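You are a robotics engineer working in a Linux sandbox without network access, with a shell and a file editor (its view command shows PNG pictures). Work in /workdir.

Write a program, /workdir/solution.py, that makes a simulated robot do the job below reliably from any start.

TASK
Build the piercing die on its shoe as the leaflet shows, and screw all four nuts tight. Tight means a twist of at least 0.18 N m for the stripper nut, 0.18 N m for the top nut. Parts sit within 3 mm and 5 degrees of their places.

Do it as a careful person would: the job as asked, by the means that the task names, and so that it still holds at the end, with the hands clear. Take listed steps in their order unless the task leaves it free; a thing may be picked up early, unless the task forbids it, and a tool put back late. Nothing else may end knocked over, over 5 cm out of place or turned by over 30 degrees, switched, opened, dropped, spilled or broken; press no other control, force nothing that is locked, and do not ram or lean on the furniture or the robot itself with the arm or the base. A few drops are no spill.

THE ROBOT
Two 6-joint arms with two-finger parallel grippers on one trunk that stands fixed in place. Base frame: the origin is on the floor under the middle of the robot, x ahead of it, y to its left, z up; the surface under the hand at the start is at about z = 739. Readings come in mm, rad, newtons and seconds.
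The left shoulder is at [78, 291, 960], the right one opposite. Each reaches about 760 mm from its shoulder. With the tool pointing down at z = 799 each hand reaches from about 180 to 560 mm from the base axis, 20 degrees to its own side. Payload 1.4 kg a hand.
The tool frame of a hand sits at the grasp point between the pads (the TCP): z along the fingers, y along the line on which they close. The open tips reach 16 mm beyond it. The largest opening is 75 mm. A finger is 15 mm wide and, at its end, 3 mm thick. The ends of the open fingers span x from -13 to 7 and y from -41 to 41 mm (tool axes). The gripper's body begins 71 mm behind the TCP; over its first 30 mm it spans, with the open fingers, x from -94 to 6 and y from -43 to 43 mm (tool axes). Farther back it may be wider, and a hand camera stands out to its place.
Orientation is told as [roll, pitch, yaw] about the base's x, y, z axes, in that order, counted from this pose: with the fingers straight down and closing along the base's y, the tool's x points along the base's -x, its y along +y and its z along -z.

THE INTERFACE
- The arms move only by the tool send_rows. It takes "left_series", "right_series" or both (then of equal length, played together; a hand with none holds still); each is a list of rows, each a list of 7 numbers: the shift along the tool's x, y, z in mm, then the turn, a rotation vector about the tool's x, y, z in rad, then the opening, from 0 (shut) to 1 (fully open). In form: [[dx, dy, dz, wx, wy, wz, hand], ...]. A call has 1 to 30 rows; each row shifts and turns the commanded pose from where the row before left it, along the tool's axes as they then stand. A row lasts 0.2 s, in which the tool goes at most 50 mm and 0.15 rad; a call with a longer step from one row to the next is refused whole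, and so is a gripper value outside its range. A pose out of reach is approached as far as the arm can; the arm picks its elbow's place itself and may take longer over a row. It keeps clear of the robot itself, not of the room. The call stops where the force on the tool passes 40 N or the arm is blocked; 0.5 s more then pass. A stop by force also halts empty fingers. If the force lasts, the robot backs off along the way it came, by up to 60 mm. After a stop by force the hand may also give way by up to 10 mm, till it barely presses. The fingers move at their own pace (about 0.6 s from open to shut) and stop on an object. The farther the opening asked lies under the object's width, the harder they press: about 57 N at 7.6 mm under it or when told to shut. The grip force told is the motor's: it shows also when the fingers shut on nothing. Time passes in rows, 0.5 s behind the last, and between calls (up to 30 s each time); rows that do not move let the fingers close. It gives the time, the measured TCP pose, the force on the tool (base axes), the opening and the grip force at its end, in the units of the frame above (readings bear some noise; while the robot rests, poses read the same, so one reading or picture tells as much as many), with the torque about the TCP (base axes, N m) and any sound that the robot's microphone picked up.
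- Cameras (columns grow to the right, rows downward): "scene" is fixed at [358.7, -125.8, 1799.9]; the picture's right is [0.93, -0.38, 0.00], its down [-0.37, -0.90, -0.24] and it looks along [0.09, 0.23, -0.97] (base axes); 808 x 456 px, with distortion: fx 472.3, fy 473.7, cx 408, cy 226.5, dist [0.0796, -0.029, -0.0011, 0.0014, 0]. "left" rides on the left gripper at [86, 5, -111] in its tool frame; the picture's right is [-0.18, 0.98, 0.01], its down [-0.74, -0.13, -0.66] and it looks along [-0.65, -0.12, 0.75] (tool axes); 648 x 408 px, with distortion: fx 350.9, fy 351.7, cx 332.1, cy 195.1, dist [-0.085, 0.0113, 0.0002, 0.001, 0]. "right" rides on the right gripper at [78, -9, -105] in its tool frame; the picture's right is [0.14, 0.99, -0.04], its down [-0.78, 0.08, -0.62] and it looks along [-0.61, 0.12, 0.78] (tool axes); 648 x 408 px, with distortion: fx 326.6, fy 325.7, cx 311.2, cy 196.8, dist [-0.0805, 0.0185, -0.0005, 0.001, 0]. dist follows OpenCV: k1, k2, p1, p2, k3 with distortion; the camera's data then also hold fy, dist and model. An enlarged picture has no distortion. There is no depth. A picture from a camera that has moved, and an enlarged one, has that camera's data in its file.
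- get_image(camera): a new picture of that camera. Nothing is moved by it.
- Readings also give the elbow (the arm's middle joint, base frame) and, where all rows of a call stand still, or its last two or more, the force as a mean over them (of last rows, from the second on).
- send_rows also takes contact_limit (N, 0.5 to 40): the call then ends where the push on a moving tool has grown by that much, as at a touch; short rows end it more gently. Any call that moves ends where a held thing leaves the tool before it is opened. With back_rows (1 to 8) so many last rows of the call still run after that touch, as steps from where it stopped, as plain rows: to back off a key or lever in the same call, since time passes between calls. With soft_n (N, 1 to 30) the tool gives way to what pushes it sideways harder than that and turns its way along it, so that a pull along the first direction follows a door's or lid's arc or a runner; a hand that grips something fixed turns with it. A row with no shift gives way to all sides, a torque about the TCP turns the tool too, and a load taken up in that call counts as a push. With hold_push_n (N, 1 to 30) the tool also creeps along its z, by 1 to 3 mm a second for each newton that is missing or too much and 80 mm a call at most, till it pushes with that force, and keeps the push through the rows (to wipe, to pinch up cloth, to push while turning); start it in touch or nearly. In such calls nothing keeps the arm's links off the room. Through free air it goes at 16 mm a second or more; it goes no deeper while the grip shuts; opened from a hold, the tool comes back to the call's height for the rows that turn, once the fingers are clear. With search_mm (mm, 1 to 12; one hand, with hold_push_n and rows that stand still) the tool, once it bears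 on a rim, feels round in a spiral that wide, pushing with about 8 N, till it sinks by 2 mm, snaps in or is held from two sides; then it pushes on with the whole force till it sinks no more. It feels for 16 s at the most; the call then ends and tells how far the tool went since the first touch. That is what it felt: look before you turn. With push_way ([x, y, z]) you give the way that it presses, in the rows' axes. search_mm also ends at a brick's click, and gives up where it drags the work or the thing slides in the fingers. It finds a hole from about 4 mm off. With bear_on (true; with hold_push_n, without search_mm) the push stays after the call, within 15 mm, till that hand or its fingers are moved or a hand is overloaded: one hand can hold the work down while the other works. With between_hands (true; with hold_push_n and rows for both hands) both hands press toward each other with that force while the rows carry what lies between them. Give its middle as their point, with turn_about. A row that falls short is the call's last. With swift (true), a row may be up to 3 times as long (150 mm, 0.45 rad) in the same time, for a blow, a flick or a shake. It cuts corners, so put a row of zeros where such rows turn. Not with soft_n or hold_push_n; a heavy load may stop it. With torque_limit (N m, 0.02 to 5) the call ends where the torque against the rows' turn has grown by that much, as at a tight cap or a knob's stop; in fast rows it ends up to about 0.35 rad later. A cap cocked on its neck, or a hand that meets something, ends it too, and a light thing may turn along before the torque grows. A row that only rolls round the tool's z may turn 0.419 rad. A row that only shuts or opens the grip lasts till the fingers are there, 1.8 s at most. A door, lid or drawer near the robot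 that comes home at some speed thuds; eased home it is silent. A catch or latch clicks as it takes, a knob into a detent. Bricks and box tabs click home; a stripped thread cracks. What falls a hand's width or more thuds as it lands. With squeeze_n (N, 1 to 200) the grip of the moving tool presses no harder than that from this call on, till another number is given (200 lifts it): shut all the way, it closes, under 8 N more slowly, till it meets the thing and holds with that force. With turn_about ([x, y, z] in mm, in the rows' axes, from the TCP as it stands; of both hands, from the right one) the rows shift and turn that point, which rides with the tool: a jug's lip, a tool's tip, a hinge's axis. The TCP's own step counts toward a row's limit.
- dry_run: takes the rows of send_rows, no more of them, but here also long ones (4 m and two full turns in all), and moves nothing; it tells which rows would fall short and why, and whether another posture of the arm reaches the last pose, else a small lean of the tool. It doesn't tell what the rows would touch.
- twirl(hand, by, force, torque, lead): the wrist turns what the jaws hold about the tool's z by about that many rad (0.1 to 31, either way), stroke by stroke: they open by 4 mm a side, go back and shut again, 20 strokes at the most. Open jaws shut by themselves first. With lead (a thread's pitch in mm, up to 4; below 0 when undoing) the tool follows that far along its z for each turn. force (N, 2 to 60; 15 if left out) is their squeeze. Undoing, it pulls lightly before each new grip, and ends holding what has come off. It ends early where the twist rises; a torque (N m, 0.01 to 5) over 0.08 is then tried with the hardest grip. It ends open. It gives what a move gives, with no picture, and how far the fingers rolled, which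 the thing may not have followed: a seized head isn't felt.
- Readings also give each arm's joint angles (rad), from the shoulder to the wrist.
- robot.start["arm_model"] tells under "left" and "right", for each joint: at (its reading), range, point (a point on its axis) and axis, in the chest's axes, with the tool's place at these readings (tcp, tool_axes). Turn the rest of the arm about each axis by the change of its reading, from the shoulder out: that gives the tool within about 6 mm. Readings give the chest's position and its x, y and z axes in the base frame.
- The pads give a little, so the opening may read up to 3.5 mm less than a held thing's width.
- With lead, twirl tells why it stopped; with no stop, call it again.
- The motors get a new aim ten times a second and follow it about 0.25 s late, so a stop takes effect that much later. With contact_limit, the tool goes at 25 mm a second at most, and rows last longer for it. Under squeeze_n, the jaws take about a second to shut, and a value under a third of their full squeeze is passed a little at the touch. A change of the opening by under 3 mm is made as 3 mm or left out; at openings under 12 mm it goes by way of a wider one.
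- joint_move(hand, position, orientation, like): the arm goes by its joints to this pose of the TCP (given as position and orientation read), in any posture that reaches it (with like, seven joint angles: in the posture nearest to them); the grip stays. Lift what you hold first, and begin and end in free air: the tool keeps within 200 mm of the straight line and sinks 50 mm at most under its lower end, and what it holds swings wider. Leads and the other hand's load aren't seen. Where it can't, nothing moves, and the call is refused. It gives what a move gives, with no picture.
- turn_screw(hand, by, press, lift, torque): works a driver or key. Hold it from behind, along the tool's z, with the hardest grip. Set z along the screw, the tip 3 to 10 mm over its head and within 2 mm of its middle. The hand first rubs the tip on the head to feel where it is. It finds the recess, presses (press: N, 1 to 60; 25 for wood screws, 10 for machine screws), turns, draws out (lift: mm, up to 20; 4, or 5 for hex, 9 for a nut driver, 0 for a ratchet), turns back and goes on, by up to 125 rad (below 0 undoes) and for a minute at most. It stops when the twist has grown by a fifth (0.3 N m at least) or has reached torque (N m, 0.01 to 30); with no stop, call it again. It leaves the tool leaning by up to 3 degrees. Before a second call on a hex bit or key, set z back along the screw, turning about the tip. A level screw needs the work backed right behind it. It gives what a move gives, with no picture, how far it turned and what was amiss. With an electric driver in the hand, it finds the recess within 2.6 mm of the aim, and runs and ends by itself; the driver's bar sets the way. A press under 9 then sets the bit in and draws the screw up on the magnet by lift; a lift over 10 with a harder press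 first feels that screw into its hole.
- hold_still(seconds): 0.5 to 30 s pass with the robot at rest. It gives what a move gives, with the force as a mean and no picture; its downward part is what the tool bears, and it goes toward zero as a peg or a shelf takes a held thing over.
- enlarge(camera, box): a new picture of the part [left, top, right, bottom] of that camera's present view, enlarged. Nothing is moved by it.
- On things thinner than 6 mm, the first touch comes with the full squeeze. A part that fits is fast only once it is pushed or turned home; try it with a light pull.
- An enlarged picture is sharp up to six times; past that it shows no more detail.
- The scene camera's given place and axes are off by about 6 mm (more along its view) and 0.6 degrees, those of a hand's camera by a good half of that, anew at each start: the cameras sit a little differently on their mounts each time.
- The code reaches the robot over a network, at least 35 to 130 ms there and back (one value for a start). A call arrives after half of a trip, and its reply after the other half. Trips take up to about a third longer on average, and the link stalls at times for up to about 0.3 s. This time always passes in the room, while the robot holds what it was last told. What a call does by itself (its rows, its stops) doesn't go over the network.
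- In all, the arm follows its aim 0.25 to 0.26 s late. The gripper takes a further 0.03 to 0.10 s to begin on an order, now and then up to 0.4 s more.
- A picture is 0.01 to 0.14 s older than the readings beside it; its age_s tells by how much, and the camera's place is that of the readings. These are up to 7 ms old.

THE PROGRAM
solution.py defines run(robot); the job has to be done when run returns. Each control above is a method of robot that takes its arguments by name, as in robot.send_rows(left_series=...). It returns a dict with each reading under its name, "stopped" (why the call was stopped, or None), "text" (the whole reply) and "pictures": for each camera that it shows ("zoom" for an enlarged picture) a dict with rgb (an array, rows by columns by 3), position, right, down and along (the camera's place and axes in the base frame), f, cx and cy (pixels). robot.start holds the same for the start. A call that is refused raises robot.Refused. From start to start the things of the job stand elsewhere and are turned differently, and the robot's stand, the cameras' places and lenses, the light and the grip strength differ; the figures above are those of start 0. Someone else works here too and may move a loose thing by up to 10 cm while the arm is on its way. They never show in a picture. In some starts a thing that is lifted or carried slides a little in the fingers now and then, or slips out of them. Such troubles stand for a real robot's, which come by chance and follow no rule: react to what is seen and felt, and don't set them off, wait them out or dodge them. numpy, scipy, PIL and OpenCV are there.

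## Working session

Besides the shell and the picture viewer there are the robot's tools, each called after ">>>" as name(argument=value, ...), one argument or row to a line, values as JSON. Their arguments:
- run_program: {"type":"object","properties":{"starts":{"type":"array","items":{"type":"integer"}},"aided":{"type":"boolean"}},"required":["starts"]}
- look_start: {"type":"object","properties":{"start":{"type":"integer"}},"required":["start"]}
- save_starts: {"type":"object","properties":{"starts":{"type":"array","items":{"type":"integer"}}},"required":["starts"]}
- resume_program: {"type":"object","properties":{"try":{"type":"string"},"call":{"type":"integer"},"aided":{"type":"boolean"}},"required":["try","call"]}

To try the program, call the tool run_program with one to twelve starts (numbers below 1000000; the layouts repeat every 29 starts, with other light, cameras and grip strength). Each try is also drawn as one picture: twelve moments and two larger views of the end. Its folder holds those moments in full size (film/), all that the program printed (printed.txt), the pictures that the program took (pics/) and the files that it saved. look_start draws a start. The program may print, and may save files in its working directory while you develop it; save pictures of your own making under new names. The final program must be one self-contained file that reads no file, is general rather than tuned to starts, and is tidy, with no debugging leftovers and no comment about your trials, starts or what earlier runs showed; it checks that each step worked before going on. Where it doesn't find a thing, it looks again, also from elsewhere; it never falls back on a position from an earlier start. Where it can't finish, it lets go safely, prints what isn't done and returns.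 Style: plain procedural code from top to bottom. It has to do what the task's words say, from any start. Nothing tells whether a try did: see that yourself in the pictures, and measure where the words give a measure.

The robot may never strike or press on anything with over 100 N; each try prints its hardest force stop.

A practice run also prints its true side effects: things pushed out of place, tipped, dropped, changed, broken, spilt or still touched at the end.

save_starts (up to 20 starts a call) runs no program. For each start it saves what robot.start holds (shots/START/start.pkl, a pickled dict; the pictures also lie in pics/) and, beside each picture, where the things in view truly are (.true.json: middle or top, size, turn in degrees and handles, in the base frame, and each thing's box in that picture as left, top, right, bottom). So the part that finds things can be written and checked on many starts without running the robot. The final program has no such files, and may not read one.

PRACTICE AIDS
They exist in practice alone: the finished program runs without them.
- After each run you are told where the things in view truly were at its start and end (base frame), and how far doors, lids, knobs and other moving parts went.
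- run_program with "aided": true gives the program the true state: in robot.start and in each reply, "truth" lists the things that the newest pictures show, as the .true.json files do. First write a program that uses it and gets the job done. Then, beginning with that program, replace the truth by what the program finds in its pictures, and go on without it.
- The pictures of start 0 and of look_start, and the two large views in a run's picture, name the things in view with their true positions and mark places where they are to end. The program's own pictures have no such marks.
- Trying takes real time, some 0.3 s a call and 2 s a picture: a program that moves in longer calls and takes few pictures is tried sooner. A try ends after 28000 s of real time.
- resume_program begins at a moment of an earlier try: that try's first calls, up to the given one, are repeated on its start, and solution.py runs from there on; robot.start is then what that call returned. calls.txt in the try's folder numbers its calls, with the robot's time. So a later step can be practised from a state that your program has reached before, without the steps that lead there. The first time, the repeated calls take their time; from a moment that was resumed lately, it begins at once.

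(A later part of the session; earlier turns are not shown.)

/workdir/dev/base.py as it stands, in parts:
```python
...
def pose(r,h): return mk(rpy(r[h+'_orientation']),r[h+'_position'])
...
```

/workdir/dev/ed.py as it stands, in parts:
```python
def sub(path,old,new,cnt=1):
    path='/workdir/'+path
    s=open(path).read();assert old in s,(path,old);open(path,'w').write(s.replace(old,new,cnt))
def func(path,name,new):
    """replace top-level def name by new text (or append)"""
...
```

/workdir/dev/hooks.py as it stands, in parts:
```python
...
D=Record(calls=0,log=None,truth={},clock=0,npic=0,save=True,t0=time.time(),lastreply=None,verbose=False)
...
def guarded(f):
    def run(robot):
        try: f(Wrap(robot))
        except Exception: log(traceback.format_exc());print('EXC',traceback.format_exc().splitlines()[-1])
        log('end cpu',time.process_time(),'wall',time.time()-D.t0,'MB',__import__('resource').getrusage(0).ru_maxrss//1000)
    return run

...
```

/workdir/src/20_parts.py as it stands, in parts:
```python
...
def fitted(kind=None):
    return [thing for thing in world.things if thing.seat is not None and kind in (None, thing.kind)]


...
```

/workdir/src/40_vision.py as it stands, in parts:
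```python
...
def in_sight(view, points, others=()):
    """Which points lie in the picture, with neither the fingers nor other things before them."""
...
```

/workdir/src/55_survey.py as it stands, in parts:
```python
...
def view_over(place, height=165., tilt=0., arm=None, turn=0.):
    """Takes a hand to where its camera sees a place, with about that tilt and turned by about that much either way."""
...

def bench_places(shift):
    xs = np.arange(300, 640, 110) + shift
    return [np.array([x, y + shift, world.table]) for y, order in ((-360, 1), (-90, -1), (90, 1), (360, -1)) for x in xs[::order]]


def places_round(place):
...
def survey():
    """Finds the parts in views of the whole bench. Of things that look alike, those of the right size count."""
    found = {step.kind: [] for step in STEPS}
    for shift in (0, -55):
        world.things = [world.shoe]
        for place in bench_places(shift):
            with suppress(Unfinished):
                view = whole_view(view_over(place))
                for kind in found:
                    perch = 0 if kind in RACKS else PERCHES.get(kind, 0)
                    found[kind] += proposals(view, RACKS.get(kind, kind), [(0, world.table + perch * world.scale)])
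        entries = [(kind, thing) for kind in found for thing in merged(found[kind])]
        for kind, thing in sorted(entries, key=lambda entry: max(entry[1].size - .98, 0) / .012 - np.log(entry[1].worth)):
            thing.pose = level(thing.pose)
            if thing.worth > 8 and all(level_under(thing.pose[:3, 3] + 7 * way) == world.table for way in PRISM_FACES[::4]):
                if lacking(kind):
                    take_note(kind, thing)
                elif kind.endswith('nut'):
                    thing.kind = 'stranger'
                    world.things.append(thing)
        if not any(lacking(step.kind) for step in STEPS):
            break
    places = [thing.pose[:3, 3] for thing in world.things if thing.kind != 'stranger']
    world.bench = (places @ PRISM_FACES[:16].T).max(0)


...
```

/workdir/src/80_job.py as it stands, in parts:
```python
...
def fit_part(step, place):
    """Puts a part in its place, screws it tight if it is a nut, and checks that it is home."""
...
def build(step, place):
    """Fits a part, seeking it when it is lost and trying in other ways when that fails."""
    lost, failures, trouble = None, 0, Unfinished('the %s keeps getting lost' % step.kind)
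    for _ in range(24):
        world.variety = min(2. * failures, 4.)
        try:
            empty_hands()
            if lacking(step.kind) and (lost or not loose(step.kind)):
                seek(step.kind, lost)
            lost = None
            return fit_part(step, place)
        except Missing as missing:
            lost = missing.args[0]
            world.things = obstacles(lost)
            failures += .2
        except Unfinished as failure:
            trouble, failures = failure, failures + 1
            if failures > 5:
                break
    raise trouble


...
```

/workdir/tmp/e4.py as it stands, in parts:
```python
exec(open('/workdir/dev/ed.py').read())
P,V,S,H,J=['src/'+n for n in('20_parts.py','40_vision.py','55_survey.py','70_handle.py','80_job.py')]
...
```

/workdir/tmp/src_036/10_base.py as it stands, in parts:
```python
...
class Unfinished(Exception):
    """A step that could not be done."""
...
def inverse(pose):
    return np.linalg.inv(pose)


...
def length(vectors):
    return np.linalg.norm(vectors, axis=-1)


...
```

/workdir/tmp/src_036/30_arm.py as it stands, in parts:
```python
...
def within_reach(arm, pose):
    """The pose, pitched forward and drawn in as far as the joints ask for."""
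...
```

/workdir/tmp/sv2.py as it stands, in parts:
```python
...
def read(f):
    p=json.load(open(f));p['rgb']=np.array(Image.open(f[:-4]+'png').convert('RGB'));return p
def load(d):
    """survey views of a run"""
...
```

```bash
cd /workdir && cat src/10_base.py src/30_arm.py
```

```text
"""Builds the piercing die on its shoe and screws its four nuts tight.

Lengths are in mm and angles in rad. A pose is a 4 x 4 matrix; the pose of a
part has its origin in the middle of the part's foot, with z up.
"""
from collections import namedtuple
from contextlib import suppress
from types import SimpleNamespace as Record

import cv2
import numpy as np

HANDS = ('left', 'right')
UP = np.array([0., 0., 1.])

world = Record()
arms = {}


class Unfinished(Exception):
    """A step that could not be done."""


class Missing(Exception):
    """A thing, given as the argument, is not where it should be."""


# ---------------------------------------------------------------- geometry

def rotation(vector):
    return cv2.Rodrigues(np.asarray(vector, float))[0]


def rotation_vector(pose):
    return cv2.Rodrigues(np.ascontiguousarray(pose[:3, :3]))[0].ravel()


def frame(place=(0, 0, 0), axes=np.eye(3)):
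    pose = np.eye(4)
    pose[:3, :3], pose[:3, 3] = axes, place
    return pose


def upright(place, yaw=0.):
    return frame(place, rotation(yaw * UP))


def inverse(pose):
    return np.linalg.inv(pose)


def carry(pose, points):
    return np.asarray(points, float) @ pose[:3, :3].T + pose[:3, 3]


def shifted(pose, shift):
    return frame(shift) @ pose


def turned(pose, vector, about=None):
    """The pose turned by a rotation vector about a point (its own origin if none is given)."""
    about = pose[:3, 3] if about is None else np.asarray(about, float)
    return frame(about, rotation(vector)) @ frame(-about) @ pose


def difference(start, end):
    """Shift and rotation vector from one pose to another, in the base's axes."""
    return np.r_[end[:3, 3] - start[:3, 3], rotation_vector(end[:3, :3] @ start[:3, :3].T)]


def stepped(pose, step):
    return shifted(turned(pose, step[3:]), step[:3])


def yaw_of(pose):
    return np.arctan2(-pose[0, 1], pose[1, 1])


def level(pose):
    return upright(pose[:3, 3], yaw_of(pose))


def lean_of(pose):
    return np.arccos(np.clip(pose[2, 2], -1, 1))


def wrapped(angle, period=2 * np.pi):
    return (angle + period / 2) % period - period / 2


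def length(vectors):
    return np.linalg.norm(vectors, axis=-1)


def unit(vectors):
    return vectors / (length(vectors)[..., None] + 1e-12)


def tool_axes(yaw, tilt):
    """Fingers down, camera behind them as seen along yaw, then tilted to point forward."""
    return rotation(yaw * UP) @ rotation([0, np.pi - tilt, 0])


# -------------------------------------------------------------------- arms
# Joints: swing, shoulder, elbow (0 when straight), wrist pitch, wrist sway, wrist roll.
# The readings come from the motors; arm.offset is what the true joints have more than they.

SHOULDERS = {'left': np.array([60., 300., 960.]), 'right': np.array([60., -300., 960.])}
SHOULDER_OFFSET, UPPER_ARM, FOREARM, WRIST_LINK, ELBOW_BEND = 20., 264., 252.3, 73.8, .2399
WRIST_IN_TOOL = np.array([-44., 0., -166.4])
LOWEST = np.array([-2.5, -1.5, .25, -1.52, -1.5, -2.04])
HIGHEST = np.array([2.5, 2.0, 2.75, 1.52, 1.5, 2.04])
JOINT_LAG = np.array([.0012, .0035, .001, .007, .008, .0095])
FULL_OPENING = 75.
TIP = np.array([1., 0., 16.])


def joints_of(hand, poses):
    """Inverse kinematics, also of stacked poses; out of reach the elbow comes out as 0."""
    x, y, z, place = (poses[..., :3, i] for i in range(4))
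    wrist = place + WRIST_IN_TOOL[0] * x + WRIST_IN_TOOL[2] * z - SHOULDERS[hand]
    swing = np.arctan2(wrist[..., 1], wrist[..., 0])
    cos, sin = np.cos(swing), np.sin(swing)
    x_side, y_side, z_side = (axis[..., 1] * cos - axis[..., 0] * sin for axis in (x, y, z))
    pitch = np.arctan2(z[..., 0] * cos + z[..., 1] * sin, z[..., 2]) % (2 * np.pi)
    out = np.hypot(wrist[..., 0], wrist[..., 1]) - SHOULDER_OFFSET - WRIST_LINK * np.sin(pitch)
    high = wrist[..., 2] - WRIST_LINK * np.cos(pitch)
    elbow = np.arccos(np.clip((out ** 2 + high ** 2 - UPPER_ARM ** 2 - FOREARM ** 2) / (2 * UPPER_ARM * FOREARM), -1, 1))
    shoulder = np.arctan2(out, high) - np.arctan2(FOREARM * np.sin(elbow), UPPER_ARM + FOREARM * np.cos(elbow))
    return np.stack([swing, shoulder, elbow, pitch - shoulder - elbow - ELBOW_BEND,
                     np.arcsin(np.clip(z_side, -1, 1)), np.arctan2(-x_side, y_side)], -1)


def kinematics(hand, joints):
    """The tool's pose at these joint angles, and its Jacobian."""
    swing, shoulder, elbow, bend, sway, roll = joints
    ahead, side = np.array([np.cos(swing), np.sin(swing), 0]), np.array([-np.sin(swing), np.cos(swing), 0])
    points = [SHOULDERS[hand], SHOULDERS[hand] + SHOULDER_OFFSET * ahead]
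    for link, angle in ((UPPER_ARM, shoulder), (FOREARM, shoulder + elbow), (WRIST_LINK, shoulder + elbow + ELBOW_BEND + bend)):
        along = np.sin(angle) * ahead + np.cos(angle) * UP
        points.append(points[-1] + link * along)
    across = np.cos(angle) * ahead - np.sin(angle) * UP
    z = np.cos(sway) * along + np.sin(sway) * side
    level = np.cos(sway) * side - np.sin(sway) * along
    axes = np.array([np.cos(roll) * across - np.sin(roll) * level, np.cos(roll) * level + np.sin(roll) * across, z]).T
    pose = frame(points[-1] - axes @ WRIST_IN_TOOL, axes)
    hinges = np.array([UP, side, side, side, -across, -z])
    return pose, np.hstack([np.cross(hinges, pose[:3, 3] - np.array(points + points[-1:])), hinges]).T


def joint_range(arm):
    """The true joint angles within which both they and the readings keep to the limits."""
    return LOWEST + np.maximum(arm.offset, 0), HIGHEST + np.minimum(arm.offset, 0)


def joint_margin(arm, poses):
    """How far the joint nearest to its limit is from it; for the elbow, 150 mm of reach count as 1."""
    joints, (low, high) = joints_of(arm.hand, poses), joint_range(arm)
    return np.minimum(np.minimum(joints - low, high - joints).min(-1), .43 * (joints[..., 2] ** 2 - low[2] ** 2))


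def motor_pose(arm, pose):
    return kinematics(arm.hand, joints_of(arm.hand, pose) - arm.offset)[0]


def true_pose(arm, reading):
    return kinematics(arm.hand, joints_of(arm.hand, reading) + arm.offset)[0]


def take_readings(reply):
    for hand, arm in arms.items():
        roll, pitch, yaw = reply[hand + '_orientation']
        axes = rotation([0, 0, yaw]) @ rotation([0, pitch, 0]) @ rotation([roll, 0, 0]) @ np.diag([-1., 1., -1.])
        arm.reading = frame(reply[hand + '_position'], axes)
        arm.pose = true_pose(arm, arm.reading)
        arm.opening = reply[hand + '_opening']
        arm.force = np.array(reply.get(hand + '_mean force', reply[hand + '_contact_force']))
        arm.torque = np.array(reply[hand + '_ft_torque'])
        if arm.held:
            arm.held.pose = arm.pose @ arm.hold


def row_to(arm, command):
    """The row that takes the robot's commanded pose to this one, in the tenths of a mm that it counts in."""
    step = inverse(arm.command) @ command
    row = np.r_[step[:3, 3].round(1), rotation_vector(step).round(5), arm.grip / FULL_OPENING]
    arm.command = arm.command @ frame(row[:3], rotation(row[3:6]))
    return row.tolist()


def play(arm, poses, rest=1, **limits):
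    """Sends a row for each of these true poses, leading each joint by its friction, and then rows of rest."""
    joints = joints_of(arm.hand, arm.reading)
    rows = []
    for pose in poses:
        wanted = joints_of(arm.hand, pose) - arm.offset
        wanted += JOINT_LAG * np.clip((wanted - joints) / .001, -1, 1)
        joints = np.clip(joints, wanted - JOINT_LAG, wanted + JOINT_LAG)
        start = arm.command
        move = difference(start, kinematics(arm.hand, wanted)[0])
        count = 1 + int(max(length(move[:3]) / 49, length(move[3:]) / .149) / (3 if limits.get('swift') else 1))
        rows += [row_to(arm, stepped(start, move * (i + 1) / count)) for i in range(count)]
        arm.aim = pose
    rows += [row_to(arm, arm.command)] * rest
    for first in range(0, len(rows), 30):
        reply = world.robot.send_rows(**{arm.hand + '_series': rows[first:first + 30]}, **limits)
        take_readings(reply)
        if reply['stopped'] or any('out of reach' in key for key in reply):
            arm.command, arm.aim = arm.reading, arm.pose
            break
    if arm.held and (arm.opening < .5 * arm.width or 'left the tool' in str(reply['stopped'])):
        thing, arm.held = arm.held, None
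        raise Missing(thing)
    return reply


def gentle(count):
    """Shares of a way, row by row, with a gentle start and end."""
    speeds = np.minimum(1, .4 * np.minimum(np.arange(count) + 1, count - np.arange(count)))
    return np.cumsum(speeds) / speeds.sum()


def paced(path, step, turn):
    """Poses along a path of poses, at most a step and a turn apart."""
    moves = np.array([difference(a, b) for a, b in zip(path, path[1:])])
    marks = np.r_[0, np.cumsum(np.maximum(length(moves[:, :3]) / step, length(moves[:, 3:]) / turn) + 1e-9)]
    places = np.interp(gentle(int(np.ceil(marks[-1] + min(marks[-1], 1.5)))) * marks[-1], marks, np.arange(len(path)))
    legs = np.minimum(places.astype(int), len(moves) - 1)
    return [stepped(path[leg], moves[leg] * (place - leg)) for leg, place in zip(legs, places)]


def glide(arm, goal, step=15., rest=1, **limits):
    """Moves the aim in a straight line."""
    return play(arm, paced([arm.aim, goal], step, .13), rest, **limits)


def set_grip(arm, opening, rest=3, **limits):
    arm.grip = float(np.clip(opening, 0, FULL_OPENING))
    play(arm, [], rest, **limits)


def within_reach(arm, pose):
    """The pose, pitched forward and drawn in as far as the joints ask for."""
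    ahead = unit((pose[:3, 3] - SHOULDERS[arm.hand]) * [1, 1, 0])
    low, high = joint_range(arm)
    for _ in range(60):
        joints = joints_of(arm.hand, pose)
        if joints[2] > low[2] and joints[3] < high[3]:
            break
        pose = shifted(turned(pose, .015 * np.cross(ahead, UP)), -.5 * ahead)
    return kinematics(arm.hand, np.clip(joints, low, high))[0]


def travel(arm, goal):
    """Moves to a goal over everything that stands on the bench: up, across and down."""
    goal = within_reach(arm, goal)
    for _ in range(3):
        play(arm, paced(free_path(arm, goal), 20 if arm.held else 40, .13))
        if length(difference(arm.pose, goal)[:3]) < 14:
            arm.command = stepped(arm.command, difference(arm.aim, arm.pose) * .3)
            return
        arm.aim = arm.pose
    raise Unfinished('the %s arm is held up on its way' % arm.hand)


def free_path(arm, goal):
    """Poses on the way to a goal. A part is carried only as high as the things under it ask for, so that it cannot fall far."""
    ends, balls, things = np.array([within_reach(arm, arm.aim), goal]), body_points(arm), obstacles(arm.held)
    first, last = joints_of(arm.hand, ends)
    line = np.array([kinematics(arm.hand, joints)[0] for joints in np.linspace(first, last, 3 + int(abs(last - first).max() / .04))])
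    raised = lambda index, height: within_reach(arm, shifted(line[index], (height - line[index, 2, 3]) * UP))
    away = length(line[:, None, :3, 3] - ends[:, :3, 3]) + 60 * length(line[:, None, :3, 1] - ends[:, :3, 1])
    margins = np.minimum((np.maximum(clearance(ends, balls, things) - 1, 6) + .5 * away).min(1), 20 if arm.held else 28)
    heights, low = np.maximum(line[:, 2, 3], ends[:, 2, 3].min()), np.arange(len(line))
    while len(low) and heights.max() < world.table + 330:
        lack = margins[low] - clearance(np.array([raised(index, heights[index]) for index in low]), balls, things)
        low = low[lack > 0]
        heights[low] += np.maximum(lack[lack > 0], 6)
    marks = np.r_[0, np.cumsum(length(np.diff(line[:, :2, 3], axis=0)))]
    heights = (heights - bool(arm.held) * np.maximum(abs(marks[:, None] - marks) - 15, 0)).max(1)
    up, down = ([raised(index, height) for height in np.arange(line[index, 2, 3], heights[index], 20)] for index in (0, -1))
    return [arm.aim] + up + [raised(*entry) for entry in enumerate(heights)] + down[::-1]


# -------------------------------------------------------------- collisions

# Sections of a finger: z, x of its front edge, thickness; its back is flat.
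FINGER = np.array([[16, -4, 3.4], [6, -13, 5.2], [-11, -26, 8.2], [-54, -52, 25.5], [-71, -60, 25.5]])
FINGER_BACK = 6.5
TRUNK = np.array([slab(380, 940, 0, 0, 832)] + [rod(x, y, 156, 0, 1000) for x, y, _ in SHOULDERS.values()])


def hand_points(arm, opening, grain=3.):
    """Balls (x, y, z, radius) that cover the hand, in the tool's frame."""
    balls = []
    for z in np.r_[np.arange(16, -20, -.8 * grain), np.arange(-20, -70, -2 * grain)]:
        front, thick = (np.interp(-z, -FINGER[:, 0], FINGER[:, i]) for i in (1, 2))
        corners = np.array([(front, 0), (front, thick), (FINGER_BACK, thick), (FINGER_BACK, 0)])
        rim = [point for a, b in zip(corners, corners[1:])
               for point in np.linspace(a, b, 1 + int(length(b - a) / grain / (1.4 if z > -20 else 3)), endpoint=False)]
        balls += [(x, side * (opening / 2 + y), z, 0) for x, y in rim + [corners[-1]] for side in (1, -1)]
    balls += [(x, y, -76, 13) for x in (-80, -55, -30, -5) for y in (-36, -18, 0, 18, 36)]
    balls += [(-44, y, -112, 12) for y in (-90, -70, 70, 90)]
    eye = arm.mount[:3, 3] - 10 * arm.mount[:3, 2]
    balls += [(*eye, 30), (45, 0, -125, 24), (-44, 0, -120, 52), (*WRIST_IN_TOOL, 50)]
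    return np.array(balls, float)


def body_points(arm):
    """Balls that cover the hand and what it holds."""
    balls = hand_points(arm, max(arm.opening, arm.grip), 8)
    if arm.held:
        long, wide, _, _, top = solids_of(arm.held)[0, 2:7]
        faces = [(x, y, z) for x in np.linspace(-long, long, 7) for y in (-wide, 0, wide) for z in (0, top / 2, top)]
        balls = np.vstack([balls, np.c_[carry(arm.hold, faces), np.zeros(len(faces))]])
    return balls


def cover_of(thing):
    """A level pose and solids in its frame that cover a thing."""
    if lean_of(thing.pose) < .2:
        return level(thing.pose), solids_of(thing)
    pose = upright(middle_of(thing), yaw_of(thing.pose))
    long, wide, top = carry(inverse(pose), box_corners(thing)).max(0)
    return pose, np.array([slab(2 * long, 2 * wide, 0, 0, top)])


def beside(points, solid):
    """How far points lie outside a solid's outline."""
    x, y, long, wide, radius = solid[:5]
    past = abs(points[..., :2] - [x, y]) - [long - radius, wide - radius]
    return length(np.maximum(past, 0)) + np.minimum(past.max(-1), 0) - radius


def clearance(poses, balls, things, bench=True):
    """Least distance of the balls, at each of the tool's poses, from the trunk, the things and all that is under them."""
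    points = (balls[:, :3] @ poses[:, :3, :3].transpose(0, 2, 1) + poses[:, None, :3, 3]).astype(np.float32)
    radii = np.broadcast_to(balls[:, 3], points.shape[:2])
    room = points[..., 2] - world.table - radii if bench else np.full(radii.shape, 30.)
    for pose, solids in [(frame(), TRUNK)] + [cover_of(thing) for thing in things]:
        near = points[..., 2] - radii < pose[2, 3] + solids[:, 6].max() + 30
        extent = abs(pose[:2, :2]) @ (abs(solids[:, :2]) + solids[:, 2:4]).max(0)
        for axis in (0, 1):
            near &= abs(points[..., axis] - pose[axis, 3]) - radii < extent[axis] + 30
        if near.any():
            local = carry(inverse(pose), points[near])
            gap = room[near]
            for solid in solids:
                flat, high = beside(local, solid), local[:, 2] - solid[6]
                outside = np.hypot(np.maximum(flat, 0), np.maximum(high, 0))
                gap = np.minimum(gap, outside + np.minimum(np.maximum(flat, high), 0) - radii[near])
            room[near] = gap
    return room.min(1)
```

```bash
cd /workdir && cat > tmp/cov.py <<'E'
exec(open('/workdir/tmp/sv2.py').read())
import copy
V=load('/workdir/runs/036_start4');world.things=[world.shoe];V=V[len(V)%16:][:16]
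proto={v.hand:v for v in V}
goals=[]
def travel(arm,goal): goals.append((arm,within_reach(arm,goal)))
def park(arm): pass
def views(places):
    goals.clear();out=[]
    for p in places: view_over(np.array([p[0],p[1],world.table]))
    for a,g in goals:
        v=copy.copy(proto[a.hand]);old=v.pose;v.pose=g@a.mount
        for k,x in vars(v).items():
            if k!='pose' and isinstance(x,np.ndarray) and x.shape==(4,4): setattr(v,k,v.pose@inverse(old)@x)
        out.append(v)
    return out
P=[]
for f in glob.glob('/workdir/shots/*/pics/*scene.true.json')+glob.glob('/workdir/shots/*/*scene*.true.json'):
    T=json.load(open(f));T=T if isinstance(T,list) else T.get('things',T)
    P+=[t['centre'][:2] for t in T if 'centre' in t]
P=np.array(P);print(len(P))
def cover(W,pts,lim=1.75):
    n=np.zeros(len(pts),int)
    for v in W:
        r=length(pts-v.pose[:3,3])/(v.pose[2,3]-world.table)
        ok=r<lim
        for d in ([12,12,0],[-12,12,0],[12,-12,0],[-12,-12,0]): ok&=in_sight(v,pts+d)
        n+=ok
    return n
def show(W):
    ys=np.arange(560,-561,-20)
    for x in range(720,180,-20):
        pts=np.array([[x,y,world.table+8] for y in ys]);n=cover(W,pts)
        has=[(abs(P-p[:2]).max(1)<10).any() for p in pts]
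        print(x,''.join((str(min(k,9)) if k else '.')+('*' if h else ' ') for k,h in zip(n,has)))
    n=cover(W,np.c_[P,np.full(len(P),world.table+8)]);print(np.bincount(n))
if __name__=='__main__':
    show(views(bench_places(0)))
E
python3 tmp/cov.py
```

```text
400
720 . 1 2 2 2 2 1 1 1 . . . 1 2 2*3 3 4 4 3 2 2 1 1 . . 1 1 1 1 2 1 1 1 2 3 3 4 4 4 4 3 3 1 1 1 1 1 . . 1 1 1 1 1 1 1 
700 2 2 2 2 2 2 2 1 1 1 1 1 2*2 3 4 4 4 4 5 4 3 3 1 1 1 1 1 2 2 2 2 1 1 2 3 4 4 4 4 4 4 3 3 3 1 1 1 1 1 2 1 1 1 1 1 1 
680 2 2 2 2 2 2 2 1 1 1 1 2 2 3 4 5*5 5*5 5 5 4 3 1*2 2 3 2 2 3 3 3 2 2 3 5*5 5 5 5 4 4 3 3*3 1 1 1 1 2 2 2 2 1 1 1 1 
660 2 2 3 3 3 2 2 2 1*1 1 2*3 5 5 5 5 6 5 5 5*5*4 3 2 3 3 3 3 3 3 3*3 4 4 4 5 5 5 5 5 5 5 3 2 1 1 1 1 2 2 2 2 2 1 1 1 
640 3 3 3 3 3 2 2 2 2 1 2 3 3 4 4 5 6 6 6 6*5 5 5*3 4*3*3 4 4 3 3 3*3*6*6 4 5 5 5 5 6 5 5*4 2 1 1 1 2 2 2 2 2 2 2 1 1 
620 3 3 3 3 3 3 2 2 2 1 2 3 5*5*4 4 5*5 6 6*6 6*5*4 5 4*4 5 5 4 3*3*4 6*6 6 4 5 6*6*6*6 5*3 1 1 1 1 2 2 2 2 2 2 2 1 1 
600 2 2 2 3 3 3 2 2 2 1 2*3 5 5 5 6*5 5 5 5*5 6 7 7*4 4 6 6 6*5 4 4*4 6*7 6 5 5 5*6 6*6 6 3 2 1 1 1 2 2 2 2 2 2 2 2 1 
580 2 2 2 2 2 2 2 1 1 1*3*3 5*5*6 6*6*5 5 5 5*5 7 6 5 6*6 6 6*6 6*5 5 7 6 6 6*5 5*5 5 4 5 4 2 1 2 1 2 2 2 2 2 2 2 2 2 
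560 2 2 2 2 2 2 2 1 2*2 2 2*4 4 5*5 5*6*5 5 5*7 8 7*7 5*5 6 6*6 6 6 7 6 6*6*7 5*5 5 5*5 5 3 4*4 3 3 2*2 2 2 2 2 2 2 2 
540 2 2 2 2 2 2 2 3 2 2 2 2 3 4 5 5 5*5*5 6 6 7*7 8 7 7*5 5 5 5 7 7 6 6*5*7*7 7*5 5 5 5*5*3*3 3 4 3 2 2 2 2 2 2 2 2 2 
520 2 2 2 2*2 2 3 3 3 2 2 2 3 4*4 4 4 5 6*6 7 6 7 8*7*6 6*5 5 5 5 5 5*6*6*7*7 6 6 5*5 5*5 3 3*3 3 3 2 2 2*2 2 2 2 2 2 
500 1 1 1 2 2 2 3*3 3 2 2 2 4*4 4 4*4 4 4*5 5 6 7*7 5 6*5 5 6 5 5*5*5 6 6*7 6*6 6*5 5 5 5 3 3 3 3 3 2 2 2 3 3 2 2 1 . 
480 1 1 1 1 1 1 1 2 2 1 1*2*3 4 4 4*4*4 4 4 5*5 5 5 5 5*5*6*6 6*5*5 5 5 4 6 6 6 6 5*4*4*4*3 3*3 3 3*2 2 3 2 3 2 2 1 . 
460 1 1 1 1 1 1 1 2 2 2 2*2 2 2 2 3 3*3*3*3*4 5 5*4 5 5*5 6 6 6*6*6 5 4 4*3 5 5 5 5*4*4 4 3 3 3 3*3 3 3 3 3 2 1 1 1 . 
440 1 1 1 1 1*1*1 2 2 2 2 2*2 2 2*2 2 3*3 3 3 4 4 4 4*5 5 5*5 5 6 4 3 3 3 3 4 5*4 4 3 3 3*2 2 2 2*2 2 2 2 2 1 1 1 1 . 
420 1 1 1 1 1 1 1 2 2 2 2*2 2*2*2*2 2 1 2*3 3*3 3 4 4*4*5*5 4 4 3 3*3 3*3 3*4*4 3*3*3*3 2 2 2*2 2 2 2 2 2*2 1 1 1 1 1 
400 1 1 1 1 1 1 1 1 2 2 2*2 2*2 2 2*1*1 2 2 2*3*3 3*3*3 3 4*4 4*3 3 3 3 3*3*3 3 2 2 1 2 2 2*2 2 2 2 2 2 2 1 1 1 1 1 1 
380 . . . . . . . . 2 2*2 2 2*2*2 1*1 2 2*2*1 2 2 3*3 3 3 3*4*3 3 3 3*3*3*3 3 2 . .*1*1 2*2 2*2 2 2 2 2 2 1 1 1 1 1 1 
360 . . . . . . . .*1 1 1 1 1 1 . . 1 1*2 1 1 1*2 2 2 3*3 2*2 3*3 3 3 3 3 1 1*. . . . . . 2 2 2 2*2 2 2 2 1 1 1 1 1 1 
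340 . . . . . . . . 1 1 1 1*1 . .*.*. .*. . 1*1*2*2*2*2*1 2 2 2*2 3*3 2 1 1*1 .*.*. . . .*.*1 2 2 2 2 2 1 1*1 1 1 1 1 
320 . . . . . . . . 1 1 1 1*1 . . .*. . . . .*1 2*2*2 2 1 1 1 2*2 2 1 1 1 1*1 . .*. . .*.*. 1 1 1 2 2 2 1 1 1 1 1 1 1 
300 . . . . . . . . . 1*1 1 1 1 1 1 1 .*. . . . 1 2 2 2*2 2 2 2 1 1 1 1 1*1 . . . .*. . . 1 1 1 1 1 1 2 1 1 1 1 1 1 . 
280 . . . . . . . . . 1 1 1 1*1 1 1 1*1 1 1*1 1*1*1 2*3*3 2 2 2 2 2 2 2 2 1 . . . 1 1 1 1 1 1 1 1 1 1 1 . 1 1 1 . . . 
260 . . . . . . . . . 1 1 1 1 1 1*1 1 1 1 1 1 1 2 3 3 2 2 2 2 2 2*2 2*2 2 2 2 2 1 1 1 1 1 1 1 1 1 1*1 . . . . . . . . 
240 . . .*. . . . . . 1 1 1 1 1 1 1 1 1 2 2 2 2 2 3 3 2 2 2 2 2 2 2 2 3 3 3 2 2 1 1 1 1 1 1 1 1 1 1 1 . . . . . . . . 
220 . . . . . . . . . . 1*1 1 1 1 1 1 1 2 2 2 2 2 3 3 2 2 2 2 2 3 3 3 3 3 2 2 2 1 1 1 1 1 1 1 1 1 1 1 . . . . . . . . 
200 . . . . . . . . . . 1 1 1*1 1 1 1 1 1 2 2 2 2 3 3 2 2 2 2 2 2 3 3 3 3 2 2 2 1 1 1 1 1 1 1 1 1 1 . . . . . . . . . 
[29 41 79 63 32 85 56 15]
```

```bash
cd /workdir && cat > tmp/cov2.py <<'E'
__name__='x'
exec(open('/workdir/tmp/cov.py').read())
import itertools
rng=np.random.default_rng(0)
Q=np.vstack([P+rng.normal(0,35,P.shape) for _ in range(3)]+[P*[1,-1]+rng.normal(0,35,P.shape)]);Q=Q[(Q[:,0]>200)&(abs(Q[:,1])<530)];Q=np.c_[Q,np.full(len(Q),world.table+8)]
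cache={}
def cv(p):
    if p not in cache: cache[p]=cover(views([p]),Q)
    return cache[p]
res=[]
for ys in [(-360,-90,90,360),(-400,-240,-80,80,240,400),(-450,-270,-90,90,270,450),(-420,-260,-100,100,260,420),(-380,-190,0,190,380),(-400,-200,0,200,400),(-440,-220,0,220,440)]:
  for xs in [(300,410,520,630),(280,420,560),(260,400,540),(300,430,560),(250,350,450,550),(260,360,460,560),(240,340,440,540),(240,380,520),(250,360,470,580)]:
    n=sum(cv((x,y)) for x in xs for y in ys)
    res.append(((n==0).mean(),(n<2).mean(),len(xs)*len(ys),xs,ys))
for r in sorted(res,key=lambda r:3*r[0]+r[1])[:24]: print('%.3f %.3f'%r[:2],*r[2:])
print(res[0])
E
time python3 tmp/cov2.py
```

```text
400
0.009 0.045 24 (260, 360, 460, 560) (-400, -240, -80, 80, 240, 400)
0.011 0.050 24 (250, 360, 470, 580) (-400, -240, -80, 80, 240, 400)
0.013 0.046 24 (250, 350, 450, 550) (-400, -240, -80, 80, 240, 400)
0.017 0.041 24 (240, 340, 440, 540) (-400, -240, -80, 80, 240, 400)
0.015 0.046 24 (240, 340, 440, 540) (-420, -260, -100, 100, 260, 420)
0.014 0.052 24 (250, 360, 470, 580) (-420, -260, -100, 100, 260, 420)
0.016 0.052 24 (260, 360, 460, 560) (-420, -260, -100, 100, 260, 420)
0.018 0.048 24 (250, 350, 450, 550) (-420, -260, -100, 100, 260, 420)
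0.016 0.059 24 (260, 360, 460, 560) (-450, -270, -90, 90, 270, 450)
0.020 0.056 24 (240, 340, 440, 540) (-450, -270, -90, 90, 270, 450)
0.020 0.057 24 (250, 360, 470, 580) (-450, -270, -90, 90, 270, 450)
0.020 0.058 24 (250, 350, 450, 550) (-450, -270, -90, 90, 270, 450)
0.019 0.087 18 (240, 380, 520) (-400, -240, -80, 80, 240, 400)
0.023 0.084 20 (250, 360, 470, 580) (-380, -190, 0, 190, 380)
0.023 0.085 20 (250, 350, 450, 550) (-380, -190, 0, 190, 380)
0.023 0.088 20 (250, 360, 470, 580) (-400, -200, 0, 200, 400)
0.022 0.090 20 (260, 360, 460, 560) (-400, -200, 0, 200, 400)
0.026 0.080 20 (240, 340, 440, 540) (-400, -200, 0, 200, 400)
0.026 0.082 20 (240, 340, 440, 540) (-380, -190, 0, 190, 380)
0.024 0.091 20 (260, 360, 460, 560) (-380, -190, 0, 190, 380)
0.023 0.100 18 (240, 380, 520) (-420, -260, -100, 100, 260, 420)
0.026 0.092 20 (250, 350, 450, 550) (-400, -200, 0, 200, 400)
0.026 0.091 20 (240, 340, 440, 540) (-440, -220, 0, 220, 440)
0.019 0.116 24 (300, 410, 520, 630) (-400, -240, -80, 80, 240, 400)
(np.float64(0.06092964824120603), np.float64(0.19283919597989949), 16, (300, 410, 520, 630), (-360, -90, 90, 360))
real	0m10.516s
user	0m10.813s
sys	0m0.304s
```

```bash
cd /workdir && python3 - <<'E'
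exec(open('dev/ed.py').read())
func('src/55_survey.py','bench_places','''
def bench_places(shift):
    xs = np.arange(260, 600, 100) + shift
    return [np.array([x, y + shift, world.table]) for row, y in enumerate(range(-400, 401, 160)) for x in xs[::(-1) ** row]]
''')
sub('src/55_survey.py','for shift in (0, -55):','for shift in (0, 55):')
sub('src/80_job.py','''            return fit_part(step, place)
''','''            return fit_part(step._replace(push=28) if failures >= 2 and step.slack else step, place)
''')
sub('src/80_job.py','''        except Unfinished as failure:
            trouble, failures = failure, failures + 1
''','''        except (Unfinished, cv2.error, np.linalg.LinAlgError) as failure:
            trouble, failures = Unfinished(failure), failures + 1
''')
E
python3 dev/lint.py | grep -E "undefined|unused gl"; cat src/60_plan.py; sed -n 1,70p src/50_calib.py
```

```text
unused globals {'_', 'run'}

# ---------------------------------------------------------- choosing grasps

TILTS = np.radians(np.arange(-45, 61, 5))
YAWS = np.radians(np.arange(0, 360, 10))
HALF_TURN = upright((0, 0, 0), np.pi)


def grasp_frames(grip):
    """The tool's poses in a part's frame for one of its grips, by yaw and tilt."""
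    x, y, height, _, closing = grip
    yaws = YAWS if closing is None else [closing, closing + np.pi]
    tilted = np.array([frame(axes=tool_axes(0, tilt)) @ frame(-TIP - [6 * np.sin(tilt), 0, 0]) for tilt in TILTS])
    return np.array([upright(np.array([x, y, height]) * world.scale, yaw) for yaw in yaws])[:, None] @ tilted


def off_bench(points):
    """How far points lie outside the stretch of bench on which the parts were laid out."""
    return (points @ PRISM_FACES[:16].T - world.bench).max(-1)


def pose_costs(arm, poses, opening, rise, things):
    """How awkward each pose is, and the same one higher by rise; infinite where it cannot be taken."""
    margin = np.minimum(joint_margin(arm, poses), joint_margin(arm, shifted(poses, rise * UP)))
    room, far_room, overhang = np.zeros((3, *margin.shape))
    balls = hand_points(arm, opening)
    body, fingers = balls[balls[:, 3] > 0], balls[balls[:, 3] == 0]
    usable = (margin > .015) & (poses[..., 2, :3] @ TIP + poses[..., 2, 3] > world.table - .5)
    far_room[usable] = clearance(poses[usable], body, things)
    usable = far_room > 0
    room[usable] = clearance(shifted(poses[usable], 3 * UP), fingers, things, bench=False)
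    points = body[:, :3] @ poses[usable][:, :3, :3].transpose(0, 2, 1) + poses[usable][:, None, :3, 3]
    overhang[usable] = ((off_bench(points) + body[:, 3] - .6 * (points[..., 2] - world.table)) * (points[..., 0] > 300)).max(1)
    costs = 6 * np.exp(-margin / .07) + 10 * np.exp(-room / 2.5) + 6 * np.exp(-far_room / 6) + np.clip(overhang / 15 - 3, 0, 4)
    return np.where(room > .5, costs + world.variety * world.chance.random(costs.shape), np.inf)


def clockwise_room(costs):
    """How far the hand can turn clockwise from each yaw."""
    free = np.array([np.roll(costs < 9, count, 0) for count in range(len(YAWS))])
    return np.cumprod(free, 0)[1:].sum(0) * YAWS[1]


def lift_for(thing):
    """How far a part is drawn straight up when it is taken."""
    return 37 if thing.kind in ('guide pillar', 'headed punch') else 15


def best_grasp(thing, goal, rise, fetching=False):
    """The hand and grasp with which a thing is best taken to a goal and lowered onto it by rise, or None."""
    best = None
    form = thing.shape
    for rank, grip in enumerate(form.grips + form.handles * fetching):
        frames = grasp_frames(grip)
        width = grip[3] * world.scale
        opening = min(FULL_OPENING, width + 18)
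        for arm in arms.values():
            taking = pose_costs(arm, thing.pose @ frames, opening, lift_for(thing), world.things) + min(rank, 1)
            taking += 6 * (TILTS - .1) ** 2 + world.variety * world.chance.random()
            if not fetching:
                steepness = unit((frames[0] @ arm.mount)[:, :3, 3])[:, 2]       # a flat view does not show the fit well
                taking += np.where(TILTS > -.2, np.exp((.55 - steepness) / .075), np.inf)
            for end in [] if np.isinf(taking).all() else [goal] if form.circular else [goal, goal @ HALF_TURN]:
                giving = pose_costs(arm, end @ frames, width + 3, rise, obstacles(thing))
                if thing.kind.endswith('nut') and not fetching:
                    sweep = clockwise_room(giving)
                    giving = np.where(sweep > 1, giving + 8 * np.exp(-sweep), np.inf)
                total = giving + (taking.min(0) if form.circular else taking)
                give, tilt = np.unravel_index(total.argmin(), total.shape)
                hold = frames[taking[:, tilt].argmin() if form.circular else give, tilt]
                if total.min() < (best.cost if best else np.inf):
                    best = Record(cost=total.min(), arm=arm, thing=thing, frame=hold, width=width, opening=opening,
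                                  goal=end @ frames[give, tilt] @ inverse(hold))
    return best


def best_strokes(nut):
    """The hand, its pose from the nut's foot and the sweep with which a nut is best turned."""
    grip = nut.shape.grips[0]
    frames = grasp_frames(grip)
    plans = []
    for arm in arms.values():
        costs = pose_costs(arm, shifted(frames, nut.pose[:3, 3] - 6 * UP), grip[3] * world.scale + 9, 22, obstacles(nut))
        sweeps = clockwise_room(costs)
        worth = sweeps - 3 * (TILTS - .15) ** 2
        best = np.unravel_index(worth.argmax(), worth.shape)
        plans.append(Record(worth=worth[best], arm=arm, frame=frames[best], sweep=sweeps[best]))
    return max(plans, key=lambda plan: plan.worth)


def free_spots(thing, radius=0.):
    """Upright poses on the bench at which a thing, or a disc of that radius, keeps clear of all others, and their room."""
    long, wide, corner = np.maximum(solids_of(thing)[0, 2:5], radius)
    places = np.array([(x, y, world.table) for x in range(280, 560, 20) for y in range(-340, 350, 20)])
    places = places[off_bench(places) < 10 - long / 3]
    poses = np.array([upright(place, yaw) for place in places for yaw in YAWS[:1 if thing.shape.circular or radius else 18:3]])
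    rim = np.vstack([outline(0, 0, long * part, wide * part, corner * part, 0, 8)[0] for part in (1, .5)])
    room = clearance(poses, np.c_[rim, np.zeros(len(rim))], obstacles(thing), bench=False)
    return poses[room > 8], room[room > 8]


def best_spot(arm):
    """Where the held part is best put down."""
    spots, room = free_spots(arm.held)
    turns = np.array([upright((0, 0, 0), yaw) for yaw in YAWS[::6 if arm.held.shape.circular else 18]])
    poses = spots[:, None] @ turns
    costs = pose_costs(arm, poses @ inverse(arm.hold), arm.width + 18, 15, obstacles(arm.held))
    costs += ((length(spots[:, :2, 3] - [370, 0]) - 6 * room) / 50)[:, None]
    if np.isinf(costs).all():
        raise Unfinished('there is no room to put the %s down' % arm.held.kind)
    return poses[np.unravel_index(costs.argmin(), costs.shape)]


def best_relay(thing, goal, rise):
    """A grasp that takes a thing to a free spot from which it can be taken to its goal, or None."""
    spots, room = free_spots(thing)
    costs = length(spots[:, :2, 3] - [370, 0]) - 6 * room + 40 * abs(spots[:, 1, 0])
    start, best = thing.pose, None
    for _ in range(25):
        if not np.isfinite(costs).any() or best and best.cost < 14:
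            break
        spot = spots[costs.argmin()]
        costs[(length(spots[:, :2, 3] - spot[:2, 3]) < 50) & (spots[:, 0, 0] == spot[0, 0])] = np.inf
        first = best_grasp(thing, spot, 15, True)
        thing.pose = spot
        second = first and best_grasp(thing, goal, rise)
        thing.pose = start
        if second and (not best or first.cost + second.cost < best.cost):
            first.cost += second.cost
            best = first
    return best


def best_tumble(thing):
    """A grasp that gives a fallen part a quarter turn toward upright, or else takes it to where that can be done; or None."""
    waist, width = np.array(thing.shape.waist) * world.scale
    tall, upside_down = thing.shape.top > 30, lean_of(thing.pose) > 2.4
    opening = min(FULL_OPENING, width + 18)
    point = carry(thing.pose, waist * UP)
    height = point[2] - box_corners(thing)[:, 2].min()
    frames = shifted(grasp_frames((0, 0, 0, 0, 0))[0], -min(4.5, height - 2.5) * UP)
    yaws = YAWS if upside_down else yaw_of(thing.pose) + np.array([0, np.pi])
    takes = np.array([upright(point, yaw) for yaw in yaws])[:, None] @ frames
    spots = np.array([spot @ upright((0, 0, 0), yaw) for spot in free_spots(thing, 15 + waist / 2)[0][::3] for yaw in YAWS[::3]])
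    leans = np.arctan2(thing.pose[0, 2] * np.cos(yaws) + thing.pose[1, 2] * np.sin(yaws), thing.pose[2, 2])
    left = abs(abs(wrapped(leans[:, None, None] + TILTS[:, None] - TILTS)) - upside_down * np.pi / 2)
    left = np.where(left < (.05 if tall else .28 if upside_down else .45), 12 * left, np.inf)
    plans = []
    for arm in arms.values():
        taking = pose_costs(arm, takes, opening, 15, world.things)
        gives, moves = (shifted(spots[:, None] @ frames, (rise + 3) * UP) for rise in (max(waist, width / 2 * upside_down), height))
        giving, moving = (pose_costs(arm, poses, opening, 15, obstacles(thing)) + length(spots[:, None, :2, 3] - [400, 0]) / 100
                          for poses in (gives, moves))
        total = taking[:, :, None] + giving.min(0) + left
        yaw, first, last = np.unravel_index(total.argmin(), total.shape)
        plans.append((total.min(), arm, takes[yaw, first], gives[giving[:, last].argmin(), last]))
        later = (moving[:, :, None] + giving.min(0) + left[:, None]).min((2, 3))
        total = taking[:, None] + moving + later[:, :, None] + 6 * TILTS ** 2 + 5
        yaw, spot, tilt = np.unravel_index(total.argmin(), total.shape)
        plans.append((total.min(), arm, takes[yaw, tilt], moves[spot, tilt]))
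    cost, arm, take, give = min(plans, key=lambda plan: plan[0])
    if np.isfinite(cost):
        return Record(cost=cost, arm=arm, thing=thing, frame=inverse(thing.pose) @ take, width=width, opening=opening,
                      goal=give @ inverse(take) @ thing.pose)

# ------------------------------------------------------------- calibration

JOINT_DOUBT = np.array([.025, .015, .02, .06, .03, .03])
MOUNT_DOUBT = np.array([3.5, 3.5, 3.5, .005, .005, .005])


def start_up(robot):
    cv2.setNumThreads(1)
    vars(world).update(robot=robot, scale=1., table=739., sightings=[], bench=np.full(16, 1e3), chance=np.random.default_rng(0), variety=0.)
    world.shoe = new_thing('shoe', frame([450, 0, world.table]))
    world.shoe.seat = frame()
    world.things = [world.shoe]
    for hand in HANDS:
        arms[hand] = Record(hand=hand, offset=np.zeros(6), mount_error=np.zeros(6), held=None, grip=FULL_OPENING, fingers=None, tare=0.,
                            greys=[np.ones(3)])
    take_readings(robot.start)
    for hand, arm in arms.items():
        picture = robot.start['pictures'][hand]
        view = make_view(picture)
        arm.command = arm.reading
        arm.aim, arm.lens, arm.distortion, arm.picture_size = arm.pose, view.lens, picture['dist'], view.rgb.shape[:2]
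        arm.mount = arm.told_mount = inverse(arm.reading) @ view.pose


def other_arm(arm):
    return arms[HANDS[arm.hand == 'left']]


def bearing(arm, place):
    return np.arctan2(*(place - SHOULDERS[arm.hand])[1::-1])


def viewpoint(arm, place, yaw, tilt, height):
    """The tool's pose, so high over a place, from which its camera sees the place clear of the fingers."""
    axes = tool_axes(yaw, tilt)
    window = np.array([40., 0., 16.])
    sight = axes @ (window - arm.mount[:3, 3])
    return frame(place - axes @ window + sight * (height + (axes @ window)[2]) / sight[2], axes)


def park(arm):
    side = np.sign(SHOULDERS[arm.hand][1])
    arm.grip = 0. if arm.held else FULL_OPENING
    goal = frame([270, 430 * side, world.table + 230], tool_axes(.5 * side, .15))
    if length(difference(arm.aim, goal)[:3]) > 30:
        travel(arm, goal)


def solve_calibration():
    """Fits both arms' joint offsets and camera mounts, the shoe's pose and the parts' size to all sightings of the shoe."""
    shoe = world.shoe
    doubt = np.r_[JOINT_DOUBT, MOUNT_DOUBT, JOINT_DOUBT, MOUNT_DOUBT, 30, 30, 10, .3, .05]
    for _ in range(6):
        values = np.concatenate([np.r_[arm.offset, arm.mount_error] for arm in arms.values()] + [[0, 0, world.table - 739, 0, world.scale - 1]])
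        matrix, vector = np.diag(1 / doubt ** 2), -values / doubt ** 2
        for hand, joints, seen in world.sightings:
            arm, first = arms[hand], 12 * HANDS.index(hand)
            tool, rates = kinematics(hand, joints + arm.offset)
            camera = tool @ arm.mount
            found = camera @ frame(seen[:3, 3] * world.scale, seen[:3, :3])
            jacobian = np.zeros((6, 29))
            jacobian[:, first:first + 6] = rates
            jacobian[:3, first:first + 6] += np.cross(rates[3:].T, found[:3, 3] - tool[:3, 3]).T
            jacobian[:3, first + 6:first + 9] = jacobian[3:, first + 9:first + 12] = tool[:3, :3]
            jacobian[:3, first + 9:first + 12] = np.cross(tool[:3, :3].T, found[:3, 3] - camera[:3, 3]).T
            jacobian[[0, 1, 2, 5], [24, 25, 26, 27]] = -1
            jacobian[:3, 28] = camera[:3, :3] @ seen[:3, 3]
            noise = np.array([.9, .9, .9, .005, .005, .004])
            miss = difference(found, shoe.pose) / noise
```

```bash
cd /workdir && rm -rf tmp/src_038 && cp -r src tmp/src_038 && cat > solution.py <<'E'
SRC='/workdir/tmp/src_038'
exec(open('/workdir/dev/hooks.py').read())
D.limit=3300
_build=build
def build(step,place):
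    if step.kind not in('die button','stripper nut') and not fitted('top nut'): _build(step,place)
run=guarded(job)
E
df -h /workdir | tail -1
```

```text
/dev/vda        252G  6.6G   75G   9% /
```

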